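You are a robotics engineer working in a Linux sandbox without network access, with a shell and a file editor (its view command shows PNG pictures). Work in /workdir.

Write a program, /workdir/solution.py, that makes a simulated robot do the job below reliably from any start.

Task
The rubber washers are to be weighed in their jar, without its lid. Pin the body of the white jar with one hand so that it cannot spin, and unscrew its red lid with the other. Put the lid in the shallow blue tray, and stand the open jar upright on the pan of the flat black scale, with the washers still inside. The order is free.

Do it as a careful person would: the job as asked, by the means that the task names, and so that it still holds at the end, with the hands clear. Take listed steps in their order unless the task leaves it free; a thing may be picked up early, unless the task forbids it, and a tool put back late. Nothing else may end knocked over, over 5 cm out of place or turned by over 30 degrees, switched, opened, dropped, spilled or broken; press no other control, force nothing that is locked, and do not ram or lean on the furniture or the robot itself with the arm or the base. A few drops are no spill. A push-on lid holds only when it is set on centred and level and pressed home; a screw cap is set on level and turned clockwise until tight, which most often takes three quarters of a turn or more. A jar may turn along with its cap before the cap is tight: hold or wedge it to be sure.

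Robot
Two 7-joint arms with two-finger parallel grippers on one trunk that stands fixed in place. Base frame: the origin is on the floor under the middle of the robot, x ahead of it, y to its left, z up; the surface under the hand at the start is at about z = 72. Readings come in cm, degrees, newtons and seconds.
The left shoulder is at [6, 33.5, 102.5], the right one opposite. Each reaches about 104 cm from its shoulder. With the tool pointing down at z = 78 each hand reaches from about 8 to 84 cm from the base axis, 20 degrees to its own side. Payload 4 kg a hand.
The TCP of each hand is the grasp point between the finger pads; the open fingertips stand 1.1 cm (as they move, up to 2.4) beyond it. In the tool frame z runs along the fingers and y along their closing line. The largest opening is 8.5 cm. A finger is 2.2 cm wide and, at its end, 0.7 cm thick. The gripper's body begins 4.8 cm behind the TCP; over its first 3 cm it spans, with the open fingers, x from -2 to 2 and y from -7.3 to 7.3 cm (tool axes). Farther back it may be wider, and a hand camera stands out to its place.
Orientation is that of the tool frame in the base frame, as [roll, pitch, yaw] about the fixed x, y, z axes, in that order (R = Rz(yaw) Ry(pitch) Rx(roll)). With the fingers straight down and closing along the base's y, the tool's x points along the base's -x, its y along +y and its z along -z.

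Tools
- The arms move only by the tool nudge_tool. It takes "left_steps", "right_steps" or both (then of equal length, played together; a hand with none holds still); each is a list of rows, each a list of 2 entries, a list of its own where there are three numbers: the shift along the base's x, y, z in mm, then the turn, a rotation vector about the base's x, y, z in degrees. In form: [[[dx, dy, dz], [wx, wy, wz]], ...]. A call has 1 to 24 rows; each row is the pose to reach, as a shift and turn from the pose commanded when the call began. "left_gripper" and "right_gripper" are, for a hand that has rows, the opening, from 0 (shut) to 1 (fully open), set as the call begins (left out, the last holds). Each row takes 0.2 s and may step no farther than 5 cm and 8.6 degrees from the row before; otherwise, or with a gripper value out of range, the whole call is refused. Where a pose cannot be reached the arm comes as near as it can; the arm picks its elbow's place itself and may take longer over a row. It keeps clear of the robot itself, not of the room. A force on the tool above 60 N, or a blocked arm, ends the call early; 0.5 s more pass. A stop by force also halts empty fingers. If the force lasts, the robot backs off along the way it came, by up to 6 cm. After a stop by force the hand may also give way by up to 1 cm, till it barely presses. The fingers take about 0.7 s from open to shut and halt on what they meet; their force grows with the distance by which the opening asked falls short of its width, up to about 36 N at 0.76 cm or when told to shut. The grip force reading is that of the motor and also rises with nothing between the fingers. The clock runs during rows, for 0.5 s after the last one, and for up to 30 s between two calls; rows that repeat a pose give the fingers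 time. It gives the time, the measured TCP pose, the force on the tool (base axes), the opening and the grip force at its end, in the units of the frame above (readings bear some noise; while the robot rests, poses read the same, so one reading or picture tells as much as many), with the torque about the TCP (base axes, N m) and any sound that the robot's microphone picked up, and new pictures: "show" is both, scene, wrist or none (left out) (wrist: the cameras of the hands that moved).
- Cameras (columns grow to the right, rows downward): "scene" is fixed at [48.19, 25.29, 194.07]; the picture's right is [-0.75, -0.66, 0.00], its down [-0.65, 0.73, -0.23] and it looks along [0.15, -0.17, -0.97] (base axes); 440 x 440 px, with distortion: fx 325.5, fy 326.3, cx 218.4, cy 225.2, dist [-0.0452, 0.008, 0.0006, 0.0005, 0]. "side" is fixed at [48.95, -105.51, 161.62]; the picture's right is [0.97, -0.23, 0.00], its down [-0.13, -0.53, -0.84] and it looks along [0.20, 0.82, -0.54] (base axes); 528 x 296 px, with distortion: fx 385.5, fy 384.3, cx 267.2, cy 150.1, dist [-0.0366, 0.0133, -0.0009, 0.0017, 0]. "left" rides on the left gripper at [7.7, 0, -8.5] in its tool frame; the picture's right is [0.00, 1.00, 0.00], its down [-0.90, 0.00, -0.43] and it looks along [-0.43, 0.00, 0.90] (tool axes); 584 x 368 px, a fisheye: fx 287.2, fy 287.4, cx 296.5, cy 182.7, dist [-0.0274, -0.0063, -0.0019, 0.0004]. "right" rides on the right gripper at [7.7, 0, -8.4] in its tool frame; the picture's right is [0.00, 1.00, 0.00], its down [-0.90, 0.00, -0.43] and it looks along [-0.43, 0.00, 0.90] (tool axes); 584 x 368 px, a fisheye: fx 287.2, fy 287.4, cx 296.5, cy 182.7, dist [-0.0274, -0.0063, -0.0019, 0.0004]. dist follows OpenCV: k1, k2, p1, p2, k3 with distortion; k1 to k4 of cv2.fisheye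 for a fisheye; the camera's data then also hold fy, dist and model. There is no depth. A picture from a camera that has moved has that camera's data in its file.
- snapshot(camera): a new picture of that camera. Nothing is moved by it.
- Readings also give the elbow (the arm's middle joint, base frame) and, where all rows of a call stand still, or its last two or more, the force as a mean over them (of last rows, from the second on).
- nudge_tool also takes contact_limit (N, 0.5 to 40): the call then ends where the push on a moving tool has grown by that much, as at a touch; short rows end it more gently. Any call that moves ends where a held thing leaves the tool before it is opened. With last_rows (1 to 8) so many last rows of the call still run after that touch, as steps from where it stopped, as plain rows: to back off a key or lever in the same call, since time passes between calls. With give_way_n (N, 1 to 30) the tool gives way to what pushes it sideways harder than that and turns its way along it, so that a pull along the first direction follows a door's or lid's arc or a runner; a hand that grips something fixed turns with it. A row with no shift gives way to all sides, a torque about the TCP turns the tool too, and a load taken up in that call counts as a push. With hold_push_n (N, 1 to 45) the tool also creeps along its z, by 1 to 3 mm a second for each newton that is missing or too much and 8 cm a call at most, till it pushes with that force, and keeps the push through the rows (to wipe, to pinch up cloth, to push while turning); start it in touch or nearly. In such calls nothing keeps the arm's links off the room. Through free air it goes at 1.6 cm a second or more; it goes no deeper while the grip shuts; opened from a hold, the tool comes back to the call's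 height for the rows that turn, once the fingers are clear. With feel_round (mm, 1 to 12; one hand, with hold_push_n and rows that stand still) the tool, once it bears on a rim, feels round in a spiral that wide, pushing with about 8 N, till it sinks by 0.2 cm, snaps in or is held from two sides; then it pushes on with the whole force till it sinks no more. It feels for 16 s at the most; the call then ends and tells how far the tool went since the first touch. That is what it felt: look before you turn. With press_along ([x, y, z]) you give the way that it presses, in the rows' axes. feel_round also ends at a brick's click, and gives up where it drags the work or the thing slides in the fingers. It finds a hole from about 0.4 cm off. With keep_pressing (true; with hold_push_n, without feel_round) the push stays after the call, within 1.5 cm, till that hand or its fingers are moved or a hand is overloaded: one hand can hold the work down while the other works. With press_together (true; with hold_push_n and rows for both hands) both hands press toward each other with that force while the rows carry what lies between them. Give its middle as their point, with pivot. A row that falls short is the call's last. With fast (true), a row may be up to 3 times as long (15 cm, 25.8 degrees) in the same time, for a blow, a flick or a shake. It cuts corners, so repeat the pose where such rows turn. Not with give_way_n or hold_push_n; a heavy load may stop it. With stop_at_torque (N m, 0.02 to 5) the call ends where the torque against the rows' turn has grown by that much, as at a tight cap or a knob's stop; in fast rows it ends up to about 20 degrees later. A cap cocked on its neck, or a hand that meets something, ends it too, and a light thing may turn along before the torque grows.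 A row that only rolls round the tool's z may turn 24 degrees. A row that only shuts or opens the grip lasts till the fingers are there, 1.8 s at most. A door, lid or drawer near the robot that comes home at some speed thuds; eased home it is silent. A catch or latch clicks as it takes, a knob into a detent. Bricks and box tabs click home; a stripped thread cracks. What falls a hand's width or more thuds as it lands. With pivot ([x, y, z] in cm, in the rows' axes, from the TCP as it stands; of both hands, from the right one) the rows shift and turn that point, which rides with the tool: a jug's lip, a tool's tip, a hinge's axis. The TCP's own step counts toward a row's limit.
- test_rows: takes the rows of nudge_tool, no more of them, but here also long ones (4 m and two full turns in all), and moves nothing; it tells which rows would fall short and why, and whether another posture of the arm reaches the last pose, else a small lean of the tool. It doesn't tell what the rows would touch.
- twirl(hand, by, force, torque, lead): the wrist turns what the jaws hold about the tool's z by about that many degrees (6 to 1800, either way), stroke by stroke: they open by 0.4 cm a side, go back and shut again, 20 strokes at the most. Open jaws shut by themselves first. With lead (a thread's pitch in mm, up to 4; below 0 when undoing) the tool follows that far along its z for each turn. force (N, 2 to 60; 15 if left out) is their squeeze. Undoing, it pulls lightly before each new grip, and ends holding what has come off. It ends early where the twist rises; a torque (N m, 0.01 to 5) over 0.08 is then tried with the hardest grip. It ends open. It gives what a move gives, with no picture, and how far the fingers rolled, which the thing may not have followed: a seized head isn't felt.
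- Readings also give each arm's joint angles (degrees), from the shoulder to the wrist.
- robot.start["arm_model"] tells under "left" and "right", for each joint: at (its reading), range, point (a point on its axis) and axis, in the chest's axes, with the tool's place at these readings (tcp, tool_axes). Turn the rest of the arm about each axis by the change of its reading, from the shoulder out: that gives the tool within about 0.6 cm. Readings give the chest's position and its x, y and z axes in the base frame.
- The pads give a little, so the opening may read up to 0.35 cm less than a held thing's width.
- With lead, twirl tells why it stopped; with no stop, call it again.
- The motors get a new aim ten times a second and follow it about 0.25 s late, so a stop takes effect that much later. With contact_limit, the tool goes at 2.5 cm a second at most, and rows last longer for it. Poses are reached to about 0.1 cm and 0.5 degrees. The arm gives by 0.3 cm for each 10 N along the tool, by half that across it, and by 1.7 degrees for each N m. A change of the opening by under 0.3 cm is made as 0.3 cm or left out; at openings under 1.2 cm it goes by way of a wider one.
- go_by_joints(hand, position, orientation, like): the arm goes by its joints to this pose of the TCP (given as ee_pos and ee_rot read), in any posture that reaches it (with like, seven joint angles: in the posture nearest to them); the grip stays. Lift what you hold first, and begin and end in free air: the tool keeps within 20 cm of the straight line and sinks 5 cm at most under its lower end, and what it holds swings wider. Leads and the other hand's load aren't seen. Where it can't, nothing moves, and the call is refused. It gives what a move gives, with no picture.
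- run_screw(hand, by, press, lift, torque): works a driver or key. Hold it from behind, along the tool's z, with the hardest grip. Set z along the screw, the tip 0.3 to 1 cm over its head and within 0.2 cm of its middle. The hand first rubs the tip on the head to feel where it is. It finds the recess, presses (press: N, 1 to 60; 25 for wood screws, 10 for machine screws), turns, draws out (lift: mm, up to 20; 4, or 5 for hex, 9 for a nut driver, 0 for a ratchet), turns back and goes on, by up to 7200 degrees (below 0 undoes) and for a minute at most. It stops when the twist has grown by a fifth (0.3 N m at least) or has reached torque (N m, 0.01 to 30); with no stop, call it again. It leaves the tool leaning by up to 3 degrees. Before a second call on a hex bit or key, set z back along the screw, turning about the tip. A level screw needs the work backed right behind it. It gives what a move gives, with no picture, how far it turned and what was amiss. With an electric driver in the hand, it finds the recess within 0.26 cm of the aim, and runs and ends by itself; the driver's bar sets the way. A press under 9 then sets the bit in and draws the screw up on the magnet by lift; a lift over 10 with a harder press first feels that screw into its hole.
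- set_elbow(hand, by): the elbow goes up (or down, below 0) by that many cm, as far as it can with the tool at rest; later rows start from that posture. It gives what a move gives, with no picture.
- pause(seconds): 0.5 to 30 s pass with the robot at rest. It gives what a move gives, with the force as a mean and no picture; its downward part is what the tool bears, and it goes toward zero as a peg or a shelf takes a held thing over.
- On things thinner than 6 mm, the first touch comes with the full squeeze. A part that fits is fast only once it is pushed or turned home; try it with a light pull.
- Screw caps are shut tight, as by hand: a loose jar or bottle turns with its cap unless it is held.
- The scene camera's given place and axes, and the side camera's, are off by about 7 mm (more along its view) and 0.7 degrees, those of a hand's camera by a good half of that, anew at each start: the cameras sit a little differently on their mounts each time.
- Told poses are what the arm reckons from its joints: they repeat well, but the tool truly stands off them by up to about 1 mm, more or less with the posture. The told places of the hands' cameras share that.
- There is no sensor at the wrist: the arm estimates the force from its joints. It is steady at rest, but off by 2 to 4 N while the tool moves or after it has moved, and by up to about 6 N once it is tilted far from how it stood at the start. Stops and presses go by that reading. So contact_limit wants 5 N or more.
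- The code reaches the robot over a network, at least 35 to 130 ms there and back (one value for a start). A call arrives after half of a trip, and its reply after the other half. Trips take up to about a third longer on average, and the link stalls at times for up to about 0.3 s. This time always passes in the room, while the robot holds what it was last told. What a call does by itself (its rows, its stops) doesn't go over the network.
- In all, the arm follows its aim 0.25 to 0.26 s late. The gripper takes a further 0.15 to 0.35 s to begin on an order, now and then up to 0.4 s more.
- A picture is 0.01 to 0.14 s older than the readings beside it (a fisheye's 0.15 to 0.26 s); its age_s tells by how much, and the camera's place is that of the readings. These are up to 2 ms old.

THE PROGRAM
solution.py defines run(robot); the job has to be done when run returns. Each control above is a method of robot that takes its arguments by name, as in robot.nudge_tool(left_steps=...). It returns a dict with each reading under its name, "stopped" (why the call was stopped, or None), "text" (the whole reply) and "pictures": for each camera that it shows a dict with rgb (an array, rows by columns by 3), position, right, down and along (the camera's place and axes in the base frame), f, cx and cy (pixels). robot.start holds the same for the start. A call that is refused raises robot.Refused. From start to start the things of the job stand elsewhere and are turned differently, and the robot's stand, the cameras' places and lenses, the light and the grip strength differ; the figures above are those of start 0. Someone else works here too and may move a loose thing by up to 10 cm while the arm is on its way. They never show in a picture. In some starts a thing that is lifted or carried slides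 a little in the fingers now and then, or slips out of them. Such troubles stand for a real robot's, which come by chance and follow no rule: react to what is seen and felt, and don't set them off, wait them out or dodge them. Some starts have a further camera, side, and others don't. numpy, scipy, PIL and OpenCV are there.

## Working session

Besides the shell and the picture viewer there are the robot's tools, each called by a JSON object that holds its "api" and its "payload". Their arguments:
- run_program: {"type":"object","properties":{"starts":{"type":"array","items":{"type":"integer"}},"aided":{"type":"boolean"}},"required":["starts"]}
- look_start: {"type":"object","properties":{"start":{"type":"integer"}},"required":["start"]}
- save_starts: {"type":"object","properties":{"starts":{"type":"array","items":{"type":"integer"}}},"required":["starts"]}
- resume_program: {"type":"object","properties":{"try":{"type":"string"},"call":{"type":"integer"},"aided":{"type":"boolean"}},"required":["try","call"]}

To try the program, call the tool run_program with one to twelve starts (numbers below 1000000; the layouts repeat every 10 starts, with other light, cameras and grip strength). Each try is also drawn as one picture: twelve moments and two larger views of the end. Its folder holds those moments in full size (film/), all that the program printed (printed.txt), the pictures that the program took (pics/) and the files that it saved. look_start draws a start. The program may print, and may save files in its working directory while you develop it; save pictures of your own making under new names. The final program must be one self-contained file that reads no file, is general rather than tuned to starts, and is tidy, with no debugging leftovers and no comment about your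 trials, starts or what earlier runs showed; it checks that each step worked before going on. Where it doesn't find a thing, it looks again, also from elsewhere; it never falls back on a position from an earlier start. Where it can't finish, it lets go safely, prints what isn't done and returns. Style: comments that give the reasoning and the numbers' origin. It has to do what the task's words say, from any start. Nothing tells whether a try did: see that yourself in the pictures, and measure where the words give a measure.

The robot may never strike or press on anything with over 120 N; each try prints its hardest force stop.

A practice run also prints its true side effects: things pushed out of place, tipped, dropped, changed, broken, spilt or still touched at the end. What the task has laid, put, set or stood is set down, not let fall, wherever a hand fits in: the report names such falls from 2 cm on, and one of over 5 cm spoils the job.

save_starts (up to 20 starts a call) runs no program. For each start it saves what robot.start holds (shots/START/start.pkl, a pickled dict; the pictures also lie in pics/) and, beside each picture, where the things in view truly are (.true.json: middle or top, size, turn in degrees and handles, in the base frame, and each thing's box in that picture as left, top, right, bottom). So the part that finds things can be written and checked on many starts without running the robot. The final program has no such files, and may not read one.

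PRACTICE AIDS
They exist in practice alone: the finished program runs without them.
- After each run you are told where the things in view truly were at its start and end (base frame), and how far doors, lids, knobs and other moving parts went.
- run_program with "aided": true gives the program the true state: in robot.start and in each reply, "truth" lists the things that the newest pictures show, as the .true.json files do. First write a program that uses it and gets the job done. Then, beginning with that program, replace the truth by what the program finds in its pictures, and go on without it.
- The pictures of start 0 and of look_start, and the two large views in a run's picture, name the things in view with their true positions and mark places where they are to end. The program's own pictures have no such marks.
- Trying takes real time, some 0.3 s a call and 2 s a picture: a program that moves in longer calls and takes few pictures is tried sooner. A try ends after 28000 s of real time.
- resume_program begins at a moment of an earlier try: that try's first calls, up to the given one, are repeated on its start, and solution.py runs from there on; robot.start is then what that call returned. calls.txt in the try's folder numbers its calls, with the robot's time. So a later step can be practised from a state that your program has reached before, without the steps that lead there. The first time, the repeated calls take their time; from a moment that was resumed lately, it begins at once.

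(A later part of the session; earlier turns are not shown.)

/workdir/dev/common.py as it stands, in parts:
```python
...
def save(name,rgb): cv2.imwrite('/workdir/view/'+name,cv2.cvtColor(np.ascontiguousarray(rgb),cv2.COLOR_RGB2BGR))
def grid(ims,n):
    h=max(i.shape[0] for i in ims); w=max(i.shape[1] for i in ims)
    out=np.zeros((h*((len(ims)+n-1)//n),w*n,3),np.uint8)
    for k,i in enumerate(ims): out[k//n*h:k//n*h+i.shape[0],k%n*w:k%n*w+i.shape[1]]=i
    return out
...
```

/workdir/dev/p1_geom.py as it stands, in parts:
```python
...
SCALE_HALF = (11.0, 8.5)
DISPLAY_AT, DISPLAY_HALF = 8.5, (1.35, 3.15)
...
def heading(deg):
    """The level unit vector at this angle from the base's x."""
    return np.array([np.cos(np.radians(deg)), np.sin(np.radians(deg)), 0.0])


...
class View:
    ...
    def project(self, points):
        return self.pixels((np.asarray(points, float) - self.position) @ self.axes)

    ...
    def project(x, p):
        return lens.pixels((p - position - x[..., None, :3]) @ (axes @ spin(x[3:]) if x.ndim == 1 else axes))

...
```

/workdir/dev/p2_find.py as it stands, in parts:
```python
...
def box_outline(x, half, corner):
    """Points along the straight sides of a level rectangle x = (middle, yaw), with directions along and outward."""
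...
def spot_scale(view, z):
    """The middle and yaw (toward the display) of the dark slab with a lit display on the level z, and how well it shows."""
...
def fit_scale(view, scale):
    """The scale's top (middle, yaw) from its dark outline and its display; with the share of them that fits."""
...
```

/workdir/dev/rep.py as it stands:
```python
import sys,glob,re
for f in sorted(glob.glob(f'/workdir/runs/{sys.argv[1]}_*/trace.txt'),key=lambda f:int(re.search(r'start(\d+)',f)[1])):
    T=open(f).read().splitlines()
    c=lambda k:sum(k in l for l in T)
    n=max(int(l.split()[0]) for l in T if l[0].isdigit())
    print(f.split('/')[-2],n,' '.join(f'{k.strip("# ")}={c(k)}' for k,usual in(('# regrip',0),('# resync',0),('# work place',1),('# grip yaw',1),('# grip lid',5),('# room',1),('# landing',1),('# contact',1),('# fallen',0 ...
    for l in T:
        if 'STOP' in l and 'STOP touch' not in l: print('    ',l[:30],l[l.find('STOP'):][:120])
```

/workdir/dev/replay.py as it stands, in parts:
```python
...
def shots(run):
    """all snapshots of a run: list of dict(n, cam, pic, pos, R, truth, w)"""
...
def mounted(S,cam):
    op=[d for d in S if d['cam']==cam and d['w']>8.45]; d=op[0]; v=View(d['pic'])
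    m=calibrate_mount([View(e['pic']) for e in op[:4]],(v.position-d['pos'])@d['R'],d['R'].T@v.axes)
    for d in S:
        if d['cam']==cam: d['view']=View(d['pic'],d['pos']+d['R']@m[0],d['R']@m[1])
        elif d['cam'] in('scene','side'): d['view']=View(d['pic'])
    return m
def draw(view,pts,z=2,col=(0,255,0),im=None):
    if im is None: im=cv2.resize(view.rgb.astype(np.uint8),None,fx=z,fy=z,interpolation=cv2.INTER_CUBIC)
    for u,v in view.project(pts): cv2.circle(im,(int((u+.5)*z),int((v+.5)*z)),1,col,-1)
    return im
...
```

{"api": "run_program", "payload": {"starts": [9,19,14,15,18,12], "aided": true}}

```text
start 9: the program ran to its end; ended at 211 s after 161 calls; force stops 0; side effects: washer jar was dropped, not set down; washer jar was let fall 8 cm into its place; picture: runs/014_start9/film.png
truly, at the start (base frame, cm): washer jar middle [64.0, 0.0, 76.0], turned -70.0 degrees; washer jar lid middle [64.0, 0.0, 79.5], turned -70.0 degrees; stock tray middle [70.9, 28.6, 73.7], turned 85.0 degrees; kitchen scale pan top [80.8, -31.0, 83.8], turned -90.0 degrees; kitchen scale tare button middle [70.4, -36.5, 83.9], slid to -0.0 (shut 0.0, open 0.2); brass tap middle [49.3, -20.2, 73.4], turned -91.0 degrees; brass tap handle middle [53.4, -20.1, 73.0], turned to 0.0 degrees (shut 0.0, open 90.0); kitchen scale middle [79.0, -31.0, 82.9], turned -90.0 degrees; round-knob tap handle middle [62.9, 14.2, 73.7], turned to 0.0 degrees (shut 0.0, open 90.0); round-knob tap middle [63.7, 18.4, 73.7], turned 167.0 degrees; ball valve handle middle [64.4, 25.1, 73.3], turned to 0.0 degrees (shut 0.0, open 90.0); ball valve middle [64.6, 28.1, 74.1], turned 176.0 degrees; wooden footstool middle [80.8, -31.5, 77.0], turned -55.0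 degrees
truly, at the end (base frame, cm): washer jar middle [58.2, -8.7, 76.0], turned -98.0 degrees; washer jar lid middle [67.4, 38.6, 73.1], turned -127.0 degrees; stock tray middle [70.9, 28.6, 73.7], turned 85.0 degrees; kitchen scale pan top [80.8, -31.0, 83.8], turned -90.0 degrees; brass tap handle middle [53.4, -20.1, 73.0], turned to 0.0 degrees (shut 0.0, open 90.0); brass tap middle [49.3, -20.2, 73.4], turned -91.0 degrees; rubber washer middle [58.1, -7.1, 72.5], turned -99.0 degrees; rubber washer middle [59.8, -9.0, 72.5], turned -98.0 degrees; kitchen scale tare button middle [70.4, -36.5, 83.9], slid to -0.0 (shut 0.0, open 0.2); kitchen scale middle [79.0, -31.0, 82.9], turned -90.0 degrees; round-knob tap handle middle [62.9, 14.2, 73.7], turned to 0.0 degrees (shut 0.0, open 90.0); wooden footstool middle [80.8, -31.5, 77.0], turned -55.0 degrees; ball valve middle [64.6, 28.1, 74.1], turned 176.0 degrees; round-knob tap middle [63.7, 18.4, 73.7], turned 167.0 degrees; ball valve handle middle [64.4, 25.1, 73.3], turned to -0.0 degrees (shut 0.0, open 90.0); tee-handled tap handle middle [74.0, 14.0, 73.5], turned to 0.0 degrees (shut 0.0, open 90.0)
truly, parts that move: kitchen scale tare button slides from 0 (shut) to 2 (open) mm: -0 at the start, -0 to -0 on the way, -0 at the end; brass tap handle turns from 0 (shut) to 90 (open) degrees: 0 at the start, 0 to 0 on the way, 0 at the end; round-knob tap handle turns from 0 (shut) to 90 (open) degrees: 0 at the start, 0 to 0 on the way, 0 at the end; ball valve handle turns from 0 (shut) to 90 (open) degrees: 0 at the start, 0 to 0 on the way, -0 at the end; black-lever tap handle turns from 0 (shut) to 90 (open) degrees: 0 at the start, 0 to 0 on the way, 0 at the end; tee-handled tap handle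 turns from 0 (shut) to 90 (open) degrees: 0 at the start, 0 to 0 on the way, 0 at the end
Stopped, as the jar could not be gripped. Not done: the open jar on the scale.

start 19: the program ran to its end; ended at 201 s after 133 calls; force stops 0; side effects: none; picture: runs/014_start19/film.png
truly, at the start (base frame, cm): washer jar middle [64.0, 0.0, 76.0], turned -70.0 degrees; washer jar lid middle [64.0, 0.0, 79.5], turned -70.0 degrees; stock tray middle [70.9, 28.6, 73.7], turned 85.0 degrees; kitchen scale pan top [80.8, -31.0, 83.8], turned -90.0 degrees; brass tap middle [49.3, -20.2, 73.4], turned -91.0 degrees; brass tap handle middle [53.4, -20.1, 73.0], turned to 0.0 degrees (shut 0.0, open 90.0); kitchen scale tare button middle [70.4, -36.5, 83.9], slid to -0.0 (shut 0.0, open 0.2); round-knob tap handle middle [62.9, 14.2, 73.7], turned to 0.0 degrees (shut 0.0, open 90.0); round-knob tap middle [63.7, 18.4, 73.7], turned 167.0 degrees
truly, at the end (base frame, cm): washer jar middle [81.8, -29.5, 87.8], turned -127.0 degrees; washer jar lid middle [67.3, 38.7, 73.1], turned -130.0 degrees; stock tray middle [70.9, 28.6, 73.7], turned 85.0 degrees; kitchen scale pan top [80.8, -31.0, 83.8], turned -90.0 degrees; brass tap handle middle [53.4, -20.1, 73.0], turned to 0.0 degrees (shut 0.0, open 90.0); brass tap middle [49.3, -20.2, 73.4], turned -91.0 degrees; kitchen scale tare button middle [70.4, -36.5, 83.9], slid to -0.0 (shut 0.0, open 0.2); kitchen scale middle [79.0, -31.0, 82.9], turned -90.0 degrees; rubber washer middle [80.7, -30.9, 84.3], turned -127.0 degrees; rubber washer middle [83.2, -30.5, 84.3], turned -127.0 degrees; wooden footstool middle [80.8, -31.5, 77.0], turned -55.0 degrees; ball valve middle [64.6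, 28.1, 74.1], turned 176.0 degrees; ball valve handle middle [64.4, 25.1, 73.3], turned to 0.0 degrees (shut 0.0, open 90.0); white cement pack middle [88.8, -10.5, 75.0]; round-knob tap handle middle [62.9, 14.2, 73.7], turned to 0.0 degrees (shut 0.0, open 90.0); round-knob tap middle [63.7, 18.4, 73.7], turned 167.0 degrees
truly, parts that move: brass tap handle turns from 0 (shut) to 90 (open) degrees: 0 at the start, 0 to 0 on the way, 0 at the end; kitchen scale tare button slides from 0 (shut) to 2 (open) mm: -0 at the start, -0 to -0 on the way, -0 at the end; round-knob tap handle turns from 0 (shut) to 90 (open) degrees: 0 at the start, 0 to 0 on the way, 0 at the end; ball valve handle turns from 0 (shut) to 90 (open) degrees: 0 at the start, 0 to 0 on the way, 0 at the end; black-lever tap handle turns from 0 (shut) to 90 (open) degrees: 0 at the start, 0 to 0 on the way, 0 at the end; tee-handled tap handle turns from 0 (shut) to 90 (open) degrees: 0 at the start, 0 to 0 on the way, 0 at the end
The lid lies in the tray, and the open jar stands on the scale.

start 14: the program ran to its end; ended at 204 s after 129 calls; force stops 0; side effects: none; picture: runs/014_start14/film.png
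truly, at the start (base frame, cm): washer jar middle [64.0, 0.0, 76.0], turned -70.0 degrees; washer jar lid middle [64.0, 0.0, 79.5], turned -70.0 degrees; stock tray middle [69.7, 30.4, 73.7], turned -92.0 degrees; kitchen scale pan top [80.8, -31.0, 83.8], turned -90.0 degrees; brass tap middle [49.3, -20.2, 73.4], turned -91.0 degrees; brass tap handle middle [53.4, -20.1, 73.0], turned to 0.0 degrees (shut 0.0, open 90.0); black-lever tap middle [63.3, 30.1, 73.6], turned -28.0 degrees; kitchen scale tare button middle [70.4, -36.5, 83.9], slid to -0.0 (shut 0.0, open 0.2)
truly, at the end (base frame, cm): washer jar middle [80.9, -31.0, 87.8], turned -128.0 degrees; washer jar lid middle [73.9, 20.9, 73.1], turned -89.0 degrees; stock tray middle [69.7, 30.4, 73.7], turned -92.0 degrees; kitchen scale pan top [80.8, -31.0, 83.8], turned -90.0 degrees; brass tap handle middle [53.4, -20.1, 73.0], turned to 0.0 degrees (shut 0.0, open 90.0); brass tap middle [49.3, -20.2, 73.4], turned -91.0 degrees; kitchen scale tare button middle [70.4, -36.5, 83.9], slid to -0.0 (shut 0.0, open 0.2); kitchen scale middle [79.0, -31.0, 82.9], turned -90.0 degrees; rubber washer middle [79.8, -32.5, 84.3], turned -128.0 degrees; wooden footstool middle [80.8, -31.5, 77.0], turned -55.0 degrees; black-lever tap middle [63.3, 30.1, 73.6], turned -28.0 degrees; black-lever tap handle middle [66.9, 33.1, 73.2], turned to 0.0 degrees (shut 0.0, open 90.0); tee-handled tap middle [63.5, 41.4, 73.8], turned -37.0 degrees; white cement pack middle [88.8, -10.5, 75.0]; tee-handled tap handle middle [65.8, 44.8, 73.5], turned to 0.0 degrees (shut 0.0, open 90.0); ball valve middle [76.0, 31.3, 74.1], turned -1.0 degrees
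truly, parts that move: brass tap handle turns from 0 (shut) to 90 (open) degrees: 0 at the start, 0 to 0 on the way, 0 at the end; kitchen scale tare button slides from 0 (shut) to 2 (open) mm: -0 at the start, -0 to -0 on the way, -0 at the end; black-lever tap handle turns from 0 (shut) to 90 (open) degrees: 0 at the start, 0 to 0 on the way, 0 at the end; tee-handled tap handle turns from 0 (shut) to 90 (open) degrees: 0 at the start, 0 to 0 on the way, 0 at the end; ball valve handle turns from 0 (shut) to 90 (open) degrees: 0 at the start, 0 to 0 on the way, -0 at the end; round-knob tap handle turns from 0 (shut) to 90 (open) degrees: 0 at the start, 0 to 0 on the way, 0 at the end
The lid lies in the tray, and the open jar stands on the scale.

start 15: the program ran to its end; ended at 181 s after 119 calls; force stops 0; side effects: none; picture: runs/014_start15/film.png
truly, at the start (base frame, cm): washer jar middle [64.0, 0.0, 76.0], turned -70.0 degrees; washer jar lid middle [64.0, 0.0, 79.5], turned -70.0 degrees; stock tray middle [63.2, 40.2, 73.7], turned -113.0 degrees; kitchen scale pan top [80.8, -31.0, 83.8], turned -90.0 degrees; brass tap middle [49.3, -20.2, 73.4], turned -91.0 degrees; brass tap handle middle [53.4, -20.1, 73.0], turned to 0.0 degrees (shut 0.0, open 90.0); kitchen scale tare button middle [70.4, -36.5, 83.9], slid to -0.0 (shut 0.0, open 0.2)
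truly, at the end (base frame, cm): washer jar middle [80.5, -30.4, 87.8], turned -127.0 degrees; washer jar lid middle [63.3, 29.8, 73.1], turned -149.0 degrees; stock tray middle [63.2, 40.2, 73.7], turned -113.0 degrees; kitchen scale pan top [80.8, -31.0, 83.8], turned -90.0 degrees; brass tap handle middle [53.4, -20.1, 73.0], turned to 0.0 degrees (shut 0.0, open 90.0); brass tap middle [49.3, -20.2, 73.4], turned -91.0 degrees; kitchen scale tare button middle [70.4, -36.5, 83.9], slid to -0.0 (shut 0.0, open 0.2); kitchen scale middle [79.0, -31.0, 82.9], turned -90.0 degrees; wooden footstool middle [80.8, -31.5, 77.0], turned -55.0 degrees; black-lever tap middle [57.2, 42.3, 73.6], turned -49.0 degrees; white cement pack middle [88.8, -10.5, 75.0]; black-lever tap handle middle [61.6, 43.8, 73.2], turned to 0.0 degrees (shut 0.0, open 90.0); ball valve middle [69.4, 38.7, 74.1], turned -22.0 degrees; tee-handled tap middle [61.4, 52.7, 73.8], turned -58.0 degrees; ball valve handle middle [70.5, 41.5, 73.3], turned to -0.0 degrees (shut 0.0, open 90.0); tee-handled tap handle middle [64.8, 55.0, 73.5], turned to 0.0 degrees (shut 0.0, open 90.0)
truly, parts that move: brass tap handle turns from 0 (shut) to 90 (open) degrees: 0 at the start, 0 to 0 on the way, 0 at the end; kitchen scale tare button slides from 0 (shut) to 2 (open) mm: -0 at the start, -0 to -0 on the way, -0 at the end; black-lever tap handle turns from 0 (shut) to 90 (open) degrees: 0 at the start, 0 to 0 on the way, 0 at the end; ball valve handle turns from 0 (shut) to 90 (open) degrees: 0 at the start, 0 to 0 on the way, -0 at the end; tee-handled tap handle turns from 0 (shut) to 90 (open) degrees: 0 at the start, 0 to 0 on the way, 0 at the end; round-knob tap handle turns from 0 (shut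) to 90 (open) degrees: 0 at the start, 0 to 0 on the way, 0 at the end
The lid lies in the tray, and the open jar stands on the scale.

start 18: the program ran to its end; ended at 201 s after 129 calls; force stops 0; side effects: none; picture: runs/014_start18/film.png
truly, at the start (base frame, cm): washer jar middle [64.0, 0.0, 76.0], turned -70.0 degrees; washer jar lid middle [64.0, 0.0, 79.5], turned -70.0 degrees; stock tray middle [67.3, 42.1, 73.7], turned -108.0 degrees; kitchen scale pan top [80.8, -31.0, 83.8], turned -90.0 degrees; brass tap middle [49.3, -20.2, 73.4], turned -91.0 degrees; brass tap handle middle [53.4, -20.1, 73.0], turned to 0.0 degrees (shut 0.0, open 90.0); kitchen scale tare button middle [70.4, -36.5, 83.9], slid to -0.0 (shut 0.0, open 0.2)
truly, at the end (base frame, cm): washer jar middle [80.8, -30.8, 87.8], turned -127.0 degrees; washer jar lid middle [68.5, 32.2, 73.1], turned -138.0 degrees; stock tray middle [67.3, 42.1, 73.7], turned -108.0 degrees; kitchen scale pan top [80.8, -31.0, 83.8], turned -90.0 degrees; brass tap handle middle [53.4, -20.1, 73.0], turned to 0.0 degrees (shut 0.0, open 90.0); brass tap middle [49.3, -20.2, 73.4], turned -91.0 degrees; kitchen scale tare button middle [70.4, -36.5, 83.9], slid to -0.0 (shut 0.0, open 0.2); kitchen scale middle [79.0, -31.0, 82.9], turned -90.0 degrees; rubber washer middle [79.8, -32.3, 84.3], turned -127.0 degrees; rubber washer middle [82.3, -31.8, 84.3], turned -127.0 degrees; wooden footstool middle [80.8, -31.5, 77.0], turned -55.0 degrees; black-lever tap middle [61.1, 43.6, 73.6], turned -44.0 degrees; black-lever tap handle middle [65.4, 45.5, 73.2], turned to 0.0 degrees (shut 0.0, open 90.0); white cement pack middle [88.8, -10.5, 75.0]; tee-handled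 tap middle [64.5, 54.4, 73.8], turned -53.0 degrees; ball valve middle [73.6, 41.1, 74.1], turned -17.0 degrees
truly, parts that move: brass tap handle turns from 0 (shut) to 90 (open) degrees: 0 at the start, 0 to 0 on the way, 0 at the end; kitchen scale tare button slides from 0 (shut) to 2 (open) mm: -0 at the start, -0 to -0 on the way, -0 at the end; black-lever tap handle turns from 0 (shut) to 90 (open) degrees: 0 at the start, 0 to 0 on the way, 0 at the end; tee-handled tap handle turns from 0 (shut) to 90 (open) degrees: 0 at the start, 0 to 0 on the way, 0 at the end; ball valve handle turns from 0 (shut) to 90 (open) degrees: 0 at the start, 0 to 0 on the way, 0 at the end; round-knob tap handle turns from 0 (shut) to 90 (open) degrees: 0 at the start, 0 to 0 on the way, 0 at the end
The lid lies in the tray, and the open jar stands on the scale.

start 12: the program ran to its end; ended at 184 s after 118 calls; force stops 0; side effects: none; picture: runs/014_start12/film.png
truly, at the start (base frame, cm): washer jar middle [64.0, -5.0, 76.0], turned -70.0 degrees; washer jar lid middle [64.0, -5.0, 79.5], turned -70.0 degrees; stock tray middle [55.5, 22.8, 73.7], turned 170.0 degrees; kitchen scale pan top [80.8, -36.0, 83.8], turned -90.0 degrees; ball valve middle [55.4, 16.5, 74.1], turned -99.0 degrees; ball valve handle middle [58.4, 16.0, 73.3], turned to 0.0 degrees (shut 0.0, open 90.0); black-lever tap handle middle [58.6, 25.2, 73.2], turned to 0.0 degrees (shut 0.0, open 90.0); round-knob tap middle [64.9, 14.7, 73.7], turned -108.0 degrees; black-lever tap middle [56.2, 29.1, 73.6], turned -127.0 degrees; round-knob tap handle middle [69.1, 13.5, 73.7], turned to 0.0 degrees (shut 0.0, open 90.0); tee-handled tap middle [67.3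, 27.3, 73.8], turned -135.0 degrees; brass tap middle [49.3, -25.2, 73.4], turned -91.0 degrees; tee-handled tap handle middle [70.3, 24.5, 73.5], turned to 0.0 degrees (shut 0.0, open 90.0); brass tap handle middle [53.4, -25.1, 73.0], turned to 0.0 degrees (shut 0.0, open 90.0); kitchen scale tare button middle [70.4, -41.5, 83.9], slid to -0.0 (shut 0.0, open 0.2)
truly, at the end (base frame, cm): washer jar middle [80.7, -35.6, 87.8], turned -132.0 degrees; washer jar lid middle [45.8, 20.3, 73.1], turned -139.0 degrees; stock tray middle [55.5, 22.8, 73.7], turned 170.0 degrees; kitchen scale pan top [80.8, -36.0, 83.8], turned -90.0 degrees; brass tap handle middle [53.4, -25.1, 73.0], turned to 0.0 degrees (shut 0.0, open 90.0); brass tap middle [49.3, -25.2, 73.4], turned -91.0 degrees; kitchen scale tare button middle [70.4, -41.5, 83.9], slid to -0.0 (shut 0.0, open 0.2); kitchen scale middle [79.0, -36.0, 82.9], turned -90.0 degrees; rubber washer middle [79.5, -36.9, 84.3], turned -132.0 degrees; wooden footstool middle [80.8, -36.5, 77.0], turned -55.0 degrees; white cement pack middle [88.8, -15.5, 75.0]; ball valve middle [55.4, 16.5, 74.1], turned -99.0 degrees; black-lever tap middle [56.2, 29.1, 73.6], turned -127.0 degrees; black-lever tap handle middle [58.6, 25.2, 73.2], turned to 0.0 degrees (shut 0.0, open 90.0); ball valve handle middle [58.4, 16.0, 73.3], turned to 0.0 degrees (shut 0.0, open 90.0); round-knob tap handle middle [69.1, 13.5, 73.7], turned to 0.0 degrees (shut 0.0, open 90.0)
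truly, parts that move: ball valve handle turns from 0 (shut) to 90 (open) degrees: 0 at the start, 0 to 0 on the way, 0 at the end; black-lever tap handle turns from 0 (shut) to 90 (open) degrees: 0 at the start, 0 to 0 on the way, 0 at the end; round-knob tap handle turns from 0 (shut) to 90 (open) degrees: 0 at the start, 0 to 0 on the way, 0 at the end; tee-handled tap handle turns from 0 (shut) to 90 (open) degrees: 0 at the start, 0 to 0 on the way, 0 at the end; brass tap handle turns from 0 (shut) to 90 (open) degrees: 0 at the start, 0 to 0 on the way, 0 at the end; kitchen scale tare button slides from 0 (shut) to 2 (open) mm: -0 at the start, -0 to -0 on the way, -0 at the end
The lid lies in the tray, and the open jar stands on the scale.
```

```bash
cd /workdir/dev; python3 rep.py 014; python3 slips.py 014 | cut -c1-300; cut -c1-190 ../runs/014_start9/trace.txt | sed -n '/# landing/,$p' | grep -v "EXTRA.*row 1'" | sed -n 12,75p
```

```text
014_start9 161 resync=13 grip yaw=7 contact=0 EXTRA=22 [] Stopped, as the jar could not be gripped. Not done: the open jar on the scale.
     103 160.2 r 12 [56.92, -11.27, STOP stopped in row 8 (right hand): the held thing left the tool; the commanded pose is now the measured one
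014_start12 114  ['True [-0.01, 0.04, 7.92]'] OK
014_start14 125 resync=1 work place=3 EXTRA=2 ['True [0.01, -0.13, 8.2]'] OK
014_start15 115  ['True [-0.14, 0.15, 7.9]'] OK
014_start18 125 work place=2 room=2 ['True [0.01, -0.02, 8.07]'] OK
014_start19 129 resync=3 EXTRA=4 ['True [1.1, 1.09, 7.83]'] OK
014_start9 161 103: washer jar LOST
014_start12 118 
014_start14 129 
014_start15 119 
014_start18 129 
014_start19 133 
95 148.5 l 1 [67.38, 38.5, 81.0] [179.9, 25.0, 79.7] F [-0.9, -0.3, 0.0] w 8.53 0 q [-16, 63, 2, 51, -24, 79, -56] 
96 150.5 l 7 [67.39, 38.55, 99.92] [179.9, 24.9, 79.8] F [-0.3, 0.4, 1.4] w 8.53 0 q [-16, 56, 2, 31, -24, 104, -67] 
97 153.9 l 14 [56.84, 30.21, 108.61] [-179.6, -25.0, -4.6] F [0.4, 0.4, -1.5] w 8.53 0 q [-2, 10, -6, 93, 1, 52, 0] 
  # in hand [0.06, 0.02, -0.06] [0.01, 0.01, 1.0] 0.99
102 158.0 r 5 [53.89, -2.35, 80.9] [179.9, -67.9, 60.1] F [1.6, -1.8, -2.3] w 7.8 42 q [1, 60, -11, 124, 49, -63, 10] 
      TRUE washer jar [54.1, -2.0, 80.4] -68.0 2
103 160.2 r 12 [56.92, -11.27, 86.97] [-179.9, -67.7, 21.3] F [-0.7, -0.3, -1.9] w 3.8 2 q [12, 52, -17, 140, -6, -79, 13] STOP stopped in row 8 (right hand): the held thing left the tool; t
      TRUE washer jar [58.2, -8.7, 76.0] -98.0 0
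  # in hand [-0.61, -0.06, 0.94] [0.07, 0.08, 0.99] 0.25
106 165.2 r 1 [56.91, -11.22, 86.98] [-179.7, -67.7, 21.2] F [0.5, 0.6, -1.7] w 8.48 0 q [12, 52, -17, 140, -6, -79, 13] 
107 167.0 r 10 [54.16, -12.33, 89.14] [-179.8, -67.6, 21.2] F [-0.1, 1.1, -0.7] w 8.48 0 q [0, 53, -34, 145, -11, -83, 26] 
    EXTRA ['right hand out of reach, approached as far as the arm can: row 6 (row 6: joint 4 at its end (1 is at the shoulder); short by 0.4 cm and 0.0 degrees)']
108 168.3 r 3 [54.08, -12.38, 89.46] [-179.7, -67.7, 21.2] F [-0.5, -1.3, -0.3] w 8.48 0 q [-8, 59, -48, 145, -14, -86, 38] 
    EXTRA ['right hand out of reach, approached as far as the arm can: row 1 (row 1: joint 4 at its end (1 is at the shoulder); short by 2.5 cm and 0.0 degrees)']
  # resync 11.18 0.50
  # rim [58.26, -8.67, 79.99] [0.0, -0.0, 1.0] 0.98 1.00
  # grip yaw 10.00
111 171.2 r 2 [53.87, -12.32, 89.42] [-179.7, -67.8, 20.7] F [0.8, -0.4, -1.7] w 8.48 0 q [-14, 68, -60, 145, -16, -91, 51] 
    EXTRA ['right hand out of reach, approached as far as the arm can: row 1 (row 1: joint 4 at its end (1 is at the shoulder); short by 2.6 cm and 5.0 degrees)']
  # resync 5.39 10.98
  # rim [58.25, -8.67, 79.99] [0.0, -0.0, 1.0] 0.99 1.00
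114 173.6 r 1 [53.87, -12.31, 89.43] [-179.7, -67.8, 20.7] F [0.9, -0.4, -1.7] w 8.48 0 q [-14, 68, -60, 145, -16, -91, 51] 
115 174.4 r 10 [53.83, -12.33, 89.47] [-179.9, -67.7, 20.8] F [1.2, -0.7, -2.1] w 8.48 0 q [-15, 72, -64, 145, -17, -93, 56] 
    EXTRA ['right hand out of reach, approached as far as the arm can: row 1 (row 1: joint 4 at its end (1 is at the shoulder); short by 0.6 cm and 1.0 degrees)']
116 175.2 r 3 [53.86, -12.33, 89.59] [-179.9, -67.8, 20.8] F [0.9, -0.6, -1.0] w 8.48 0 q [-16, 73, -66, 145, -18, -94, 58] 
    EXTRA ['right hand out of reach, approached as far as the arm can: row 1 (row 1: joint 4 at its end (1 is at the shoulder); short by 2.8 cm and 0.0 degrees)']
  # resync 14.86 10.89
  # rim [58.23, -8.65, 79.98] [0.0, -0.0, 1.0] 0.99 1.00
  # grip yaw 10.00
119 177.6 r 2 [53.76, -12.32, 89.59] [-179.9, -67.7, 20.3] F [1.5, -0.2, -0.4] w 8.48 0 q [-16, 77, -70, 145, -18, -96, 62] 
    EXTRA ['right hand out of reach, approached as far as the arm can: row 1 (row 1: joint 4 at its end (1 is at the shoulder); short by 2.6 cm and 5.0 degrees)']
  # resync 5.36 10.40
120 179.0 r 0 [53.75, -12.32, 89.59] [-179.9, -67.7, 20.3] F [1.1, -0.4, 0.9] w 8.48 0 q [-15, 72, -65, 145, -18, -94, 56] 
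  # rim [58.25, -8.66, 79.98] [0.0, -0.01, 1.0] 0.99 1.00
123 181.3 r 1 [53.75, -12.32, 89.58] [-179.9, -67.7, 20.3] F [1.1, -0.5, 0.9] w 8.48 0 q [-15, 72, -65, 145, -18, -94, 56] 
124 182.1 r 10 [53.75, -12.32, 89.58] [-179.9, -67.7, 20.3] F [1.1, -0.4, 0.8] w 8.48 0 q [-15, 72, -65, 145, -18, -94, 56] 
    EXTRA ['right hand out of reach, approached as far as the arm can: row 1 (row 1: joint 4 at its end (1 is at the shoulder); short by 0.7 cm and 1.0 degrees)']
125 182.9 r 3 [53.75, -12.32, 89.59] [-179.9, -67.7, 20.3] F [1.2, -0.4, 0.9] w 8.48 0 q [-15, 72, -65, 145, -18, -94, 56] 
    EXTRA ['right hand out of reach, approached as far as the arm can: row 1 (row 1: joint 4 at its end (1 is at the shoulder); short by 2.9 cm and 0.0 degrees)']
  # resync 14.99 10.40
  # rim [58.24, -8.66, 80.0] [0.01, -0.0, 1.0] 1.00 1.00
  # grip yaw 10.00
128 185.2 r 2 [53.75, -12.32, 89.59] [-179.9, -67.7, 20.3] F [1.1, -0.5, 0.8] w 8.48 0 q [-15, 72, -65, 145, -18, -94, 56] 
    EXTRA ['right hand out of reach, approached as far as the arm can: row 1 (row 1: joint 4 at its end (1 is at the shoulder); short by 2.7 cm and 5.0 degrees)']
  # resync 5.34 10.40
  # rim [58.24, -8.66, 79.99] [0.0, -0.0, 1.0] 0.99 1.00
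131 187.6 r 1 [53.75, -12.32, 89.59] [-179.9, -67.7, 20.3] F [1.2, -0.6, 0.8] w 8.48 0 q [-15, 72, -65, 145, -18, -94, 56] 
132 188.3 r 10 [53.75, -12.32, 89.59] [-179.9, -67.7, 20.3] F [1.2, -0.5, 0.9] w 8.48 0 q [-15, 72, -65, 145, -18, -94, 56] 
    EXTRA ['right hand out of reach, approached as far as the arm can: row 1 (row 1: joint 4 at its end (1 is at the shoulder); short by 0.7 cm and 1.0 degrees)']
133 189.2 r 3 [53.75, -12.32, 89.59] [-179.9, -67.7, 20.3] F [1.1, -0.4, 0.8] w 8.48 0 q [-15, 72, -65, 145, -18, -94, 56] 
    EXTRA ['right hand out of reach, approached as far as the arm can: row 1 (row 1: joint 4 at its end (1 is at the shoulder); short by 2.9 cm and 0.0 degrees)']
  # resync 15.00 10.40
  # rim [58.25, -8.66, 79.99] [0.0, -0.01, 1.0] 0.99 1.00
  # grip yaw 10.00
136 191.5 r 2 [53.75, -12.32, 89.59] [-179.9, -67.7, 20.3] F [1.2, -0.5, 0.8] w 8.48 0 q [-15, 72, -65, 145, -18, -94, 56] 
    EXTRA ['right hand out of reach, approached as far as the arm can: row 1 (row 1: joint 4 at its end (1 is at the shoulder); short by 2.7 cm and 5.0 degrees)']
  # resync 5.33 10.40
  # rim [58.24, -8.66, 79.99] [0.0, -0.0, 1.0] 0.99 1.00
139 193.8 r 1 [53.75, -12.32, 89.58] [-179.9, -67.7, 20.3] F [1.2, -0.4, 0.9] w 8.48 0 q [-15, 72, -65, 145, -18, -94, 56] 
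140 194.6 r 10 [53.75, -12.32, 89.58] [-179.9, -67.7, 20.3] F [1.1, -0.4, 0.8] w 8.48 0 q [-15, 72, -65, 145, -18, -94, 56] 
    EXTRA ['right hand out of reach, approached as far as the arm can: row 1 (row 1: joint 4 at its end (1 is at the shoulder); short by 0.7 cm and 1.0 degrees)']
141 195.4 r 3 [53.75, -12.32, 89.58] [-179.9, -67.7, 20.3] F [1.2, -0.4, 0.7] w 8.48 0 q [-15, 72, -65, 145, -18, -94, 56] 
    EXTRA ['right hand out of reach, approached as far as the arm can: row 1 (row 1: joint 4 at its end (1 is at the shoulder); short by 2.9 cm and 0.0 degrees)']
  # resync 15.01 10.40
```

```bash
cd /workdir/dev; cut -c1-230 ../runs/014_start19/trace.txt | grep -B2 -A2 "resync\|# scale" | grep -v TRUE | head -60;  cut -c1-230 ../runs/014_start14/trace.txt | grep -B2 "resync\|# pinned\|# work" | grep -v TRUE | head -30; grep -h "# mount" ../runs/014_*/trace.txt | tr '\n' ';' | cut -c1-1500
```

```text
  # mount right [-0.3, -0.09, -0.03] 0.91
  # lid [64.08, -0.16, 80.3] 0.96 1.00
  # scale [78.34, -31.13, 83.8, 179.54] 1.00
  # tray [70.24, 28.88, 75.5, 85.13] 0.71 0.96
1 7.4 l 24 [42.76, 16.93, 113.13] [-179.9, 0.0, -17.6] F [1.2, -0.5, -0.1] w 8.52 0 q [22, 12, -3, 77, 1, 91, -6] 
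--
    EXTRA ['right hand out of reach, approached as far as the arm can: row 11 (row 11: joint 4 at its end (1 is at the shoulder); short by 1.3 cm and 0.0 degrees)']
  # resync 1.25 0.05
112 170.3 r 2 [55.55, -20.99, 90.17] [-179.8, -68.0, 1.6] F [-2.3, 0.9, 1.7] w 7.8 35 q [-11, 65, -59, 145, -31, -103, 39] 
    EXTRA ['right hand out of reach, approached as far as the arm can: row 1 (row 1: joint 4 at its end (1 is at the shoulder); short by 0.5 cm and 0.0 degrees)']
  # resync 1.14 0.09
113 171.1 r 2 [55.48, -21.07, 90.14] [-179.4, -68.3, 1.1] F [-2.0, 0.7, 1.9] w 7.8 35 q [-16, 78, -72, 145, -28, -113, 54] 
    EXTRA ['right hand out of reach, approached as far as the arm can: row 1 (row 1: joint 4 at its end (1 is at the shoulder); short by 0.5 cm and 0.0 degrees)']
  # resync 1.03 0.41
  # scale [80.15, -29.62, 83.91, 181.4] 0.74
  # in hand [-0.01, -0.06, -0.08] [0.01, -0.01, 1.0] 0.96
119 182.4 r 19 [81.6, -29.57, 90.27] [-179.8, -67.7, 2.6] F [-2.3, -1.3, 0.3] w 7.8 35 q [-34, 74, -66, 100, -23, -52, 74] 
--
128 195.4 r 3 [72.45, -30.01, 100.14] [-179.7, -67.8, 2.5] F [-2.4, 2.1, 1.8] w 8.52 0 q [-41, 58, -74, 116, -34, -56, 72] 
129 197.4 r 7 [59.76, -14.12, 98.21] [-179.8, -68.0, 2.6] F [-3.5, 0.2, 3.8] w 8.52 0 q [-11, 56, -73, 130, -45, -90, 54] 
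  # scale [78.84, -30.61, 83.91, 182.23] 0.63
  # rim [81.75, -29.45, 91.74] [0.01, -0.0, 1.0] 0.99 1.00
  # on pan True [1.1, 1.09, 7.83]
  # lid [64.01, -0.02, 80.38] 0.98 0.85
18 38.2 r 1 [63.87, -0.28, 76.43] [-179.9, -68.0, 59.8] F [-0.6, 4.5, 3.0] w 7.8 40 q [-7, 72, -26, 102, 56, -43, 8] 
  # work place [52.07, -2.96, 80.42]
--
22 46.5 r 17 [51.91, -3.31, 76.89] [-179.3, -68.3, 59.2] F [0.0, 3.7, 3.7] w 7.8 41 q [-9, 71, -22, 125, 47, -59, 26] STOP touch
23 47.3 r 1 [51.87, -3.3, 76.91] [-179.9, -68.0, 59.8] F [0.1, 4.1, 3.3] w 7.8 41 q [-9, 70, -22, 125, 46, -59, 26] 
  # pinned [52.03, -3.02, 80.86] [-0.01, -0.01, 1.0] 0.81
  # work place [52.03, -3.02, 80.86]
  # pinned [52.03, -3.02, 80.87] [-0.01, -0.01, 1.0] 0.82
  # work place [51.03, 5.98, 80.87]
--
31 59.4 r 8 [50.85, 5.67, 76.43] [179.9, -68.0, 59.9] F [1.6, 3.4, 3.4] w 7.8 40 q [4, 72, -26, 122, 32, -61, 30] STOP touch
32 60.2 r 1 [50.85, 5.67, 76.43] [179.9, -68.0, 59.9] F [1.8, 3.5, 3.4] w 7.8 40 q [4, 72, -26, 122, 32, -61, 30] 
  # pinned [50.99, 5.96, 80.36] [-0.02, -0.02, 1.0] 0.83
--
105 165.8 l 18 [73.68, 20.95, 100.02] [179.8, 18.0, 85.3] F [-1.0, 0.8, -0.3] w 8.5 0 q [2, 68, 22, 2, -41, 111, -94] 
    EXTRA ['left hand out of reach, approached as far as the arm can: row 6 (row 6: joint 4 at its end (1 is at the shoulder); short by 0.2 cm and 7.0 degrees)']
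  # resync 0.26 89.59
  # mount left [-0.11, -0.28, 0.32] 0.96;  # mount right [-0.01, 0.33, 0.5] 0.88;  # mount left [-0.1, -0.28, 0.32] 1.00;  # mount right [-0.0, 0.33, 0.5] 0.91;  # mount right [-0.0, 0.33, 0.5] 0.92;  # mount right [-0.0, 0.33, 0.49] 0.92;  # mount right [-0.0, 0.33, 0.5] 0.92;  # mount left [-0.09, 0.02, 0.11] 0.96;  # mount right [-0.06, 0.55, -0.11] 0.86;  # mount left [-0.08, 0.04, 0.12] 1.00;  # mount right [-0.06, 0.54, -0.11] 1.00;  # mount left [-0.03, -0.12, 0.62] 0.93;  # mount right [0.0, -0.28, 0.06] 0.76;  # mount left [-0.03, -0.12, 0.62] 1.00;  # mount right [0.0, -0.31, 0.07] 0.96;  # mount right [0.0, -0.3, 0.06] 0.96;  # mount right [0.0, -0.3, 0.07] 0.96;  # mount right [0.0, -0.29, 0.07] 0.96;  # mount left [-0.2, -0.14, 0.06] 0.92;  # mount right [-0.16, 0.1, 0.27] 0.88;  # mount left [-0.2, -0.13, 0.07] 1.00;  # mount right [-0.16, 0.1, 0.28] 1.00;  # mount left [0.69, -0.09, 0.29] 0.97;  # mount right [-0.3, -0.09, -0.03] 0.91;  # mount right [-0.3, -0.09, -0.03] 0.99;  # mount left [0.38, 0.11, 0.34] 0.99;  # mount right [-0.09, 0.17, -0.03] 0.96;  # mount right [-0.1, 0.16, -0.03] 1.00;
```

```bash
cd /workdir/dev; cut -c1-130 ../runs/014_start19/trace.txt | sed -n '/^9[89] /,/^119 /p' | grep -v "TRUE\|EXTRA"; cat > v19.py <<'E'
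from replay import *
S=shots('014_start19'); mounted(S,'right'); R=[d for d in S if d['cam']=='right']
sc=np.array([79,-31,83.8,180.]); ims=[]
for d in R[-6:]:
    v=d['view']; g=spot_scale(v,83.8); f=[fit_scale(v,x) for x in g[:3]]; t=fit_scale(v,sc)
    print(d['n'],[(np.round(x[0],1).tolist(),round(x[1],2)) for x in f],'from truth',np.round(t[0],1),round(t[1],2))
    ims.append(draw(v,box_outline(sc,SCALE_HALF,2.5)[0],1))
save('s.png',grid(ims,3))
E
python3 v19.py
```

```text
104 [([78.9, -30.6, 83.8, 182.5], 0.65), ([74.6, -29.9, 83.8, 120.2], 0.12), ([87.2, -54.1, 83.8, 89.4], 0.26)] from truth [ 78.9 -30.6  83.8 182.5] 0.65
107 [([79.0, -30.9, 83.8, 180.9], 0.67), ([77.7, -26.7, 83.8, 210.9], 0.24), ([101.0, 50.5, 83.8, 269.0], 0.31)] from truth [ 79.  -30.9  83.8 180.9] 0.67
110 [([79.0, -30.8, 83.8, 181.8], 0.65), ([73.8, -30.3, 83.8, 255.7], 0.15), ([78.5, -26.9, 83.8, 207.5], 0.22)] from truth [ 79.  -30.8  83.8 181.8] 0.65
115 [([78.9, -30.9, 83.8, 180.1], 0.58), ([83.1, -27.7, 83.8, 47.4], 0.31), ([79.7, -28.1, 83.8, 149.1], 0.1)] from truth [ 78.9 -30.9  83.8 180.1] 0.58
121 [([92.9, -57.7, 83.8, 76.4], 0.17), ([84.8, -47.5, 83.8, 0.7], 0.28), ([85.0, -50.2, 83.8, 145.2], 0.1)] from truth [ 78.5 -30.8  83.8 180.2] 0.06
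131 [([70.9, -30.6, 83.8, 0.3], 0.33), ([78.9, -30.7, 83.8, 182.0], 0.63), ([106.4, 58.3, 83.8, 280.0], 0.24)] from truth [ 78.9 -30.7  83.8 182. ] 0.63
```

View /workdir/view/s.png

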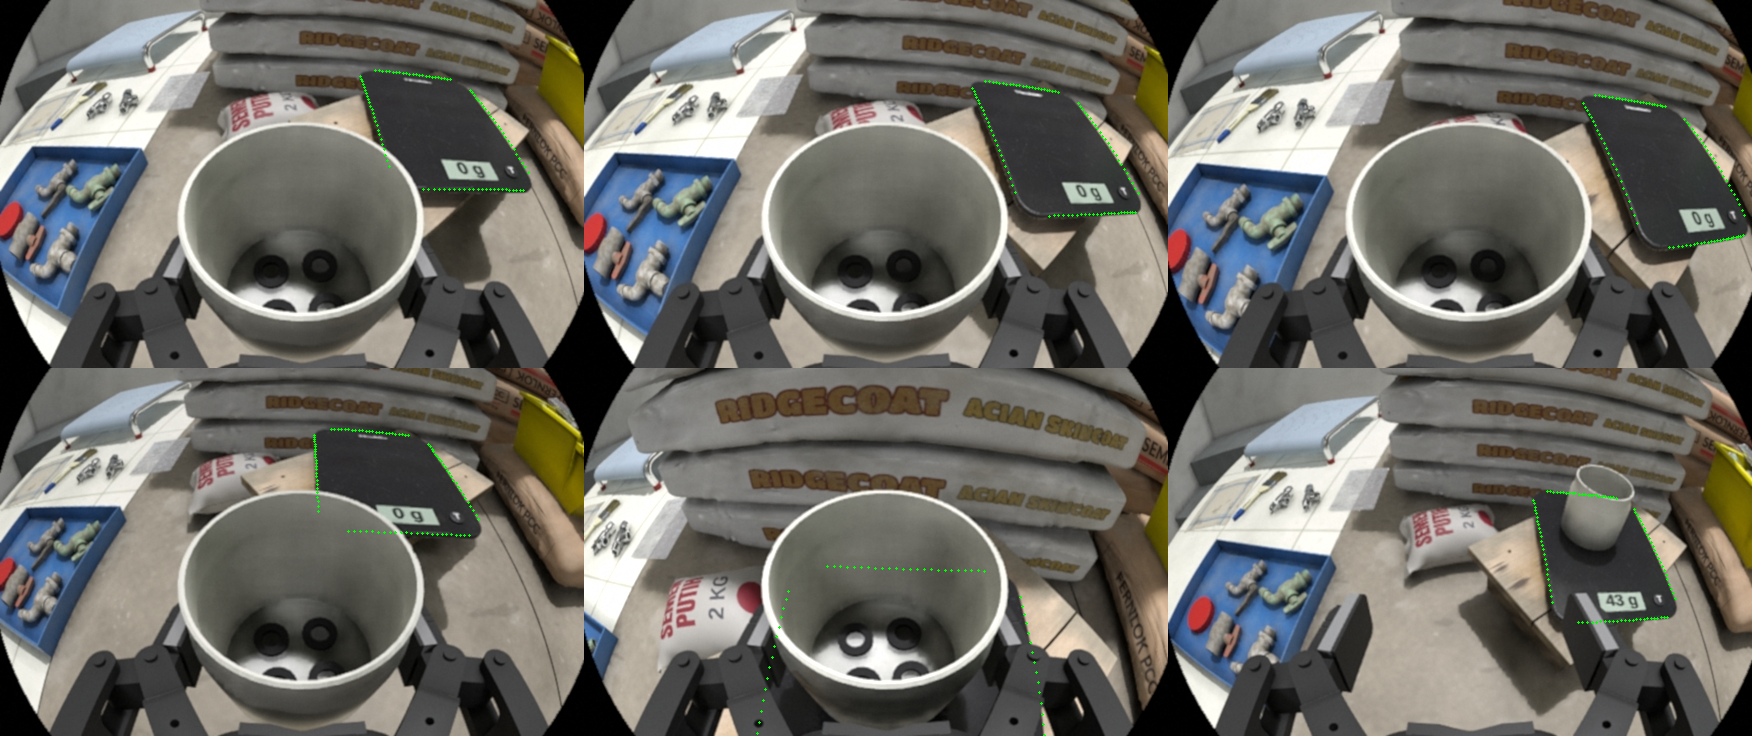

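```bash
cd /workdir/dev; cat > v_sc.py <<'E'
from replay import *
ims=[]
for run,k in (('014_start19',-5),('014_start15',-3),('014_start12',-3),('014_start19',-1)):
    S=shots(run); mounted(S,'right'); R=[d for d in S if d['cam']=='right']; d=R[k]; v=d['view']
    pan=np.array(d['truth']['kitchen scale pan']['top']); sc=np.r_[pan+1.8*heading(180),180]
    x,a=fit_scale(v,sc); print(run,np.round(x-sc,2),a)
    v.rgb=255*(v.rgb/255)**0.6
    im=draw(v,box_outline(sc,SCALE_HALF,2.5)[0][::2],4); draw(v,box_outline(sc-[0,0,1.0,0],SCALE_HALF,2.5)[0][::2],4,(255,0,0),im)
    draw(v,box_outline(sc+np.r_[DISPLAY_AT*heading(180),0],DISPLAY_HALF,.3)[0][::4],4,(0,0,255),im)
    u=(v.project(sc[:3])*4).astype(int); u[0]=min(u[0],2336-380); ims.append(im[max(u[1]-270,0):u[1]+350,u[0]-360:u[0]+380])
save('s.png',grid(ims,2))
E
python3 v_sc.py
```

```text
014_start19 [ 0.02  0.12 -0.02  0.92] 0.6666666666666666
014_start15 [-0.05  0.49 -0.01  2.53] 0.6736111111111112
014_start12 [ 0.09 -0.08 -0.02  0.22] 0.8888888888888888
014_start19 [-0.07  0.28 -0.    2.04] 0.6319444444444444
```

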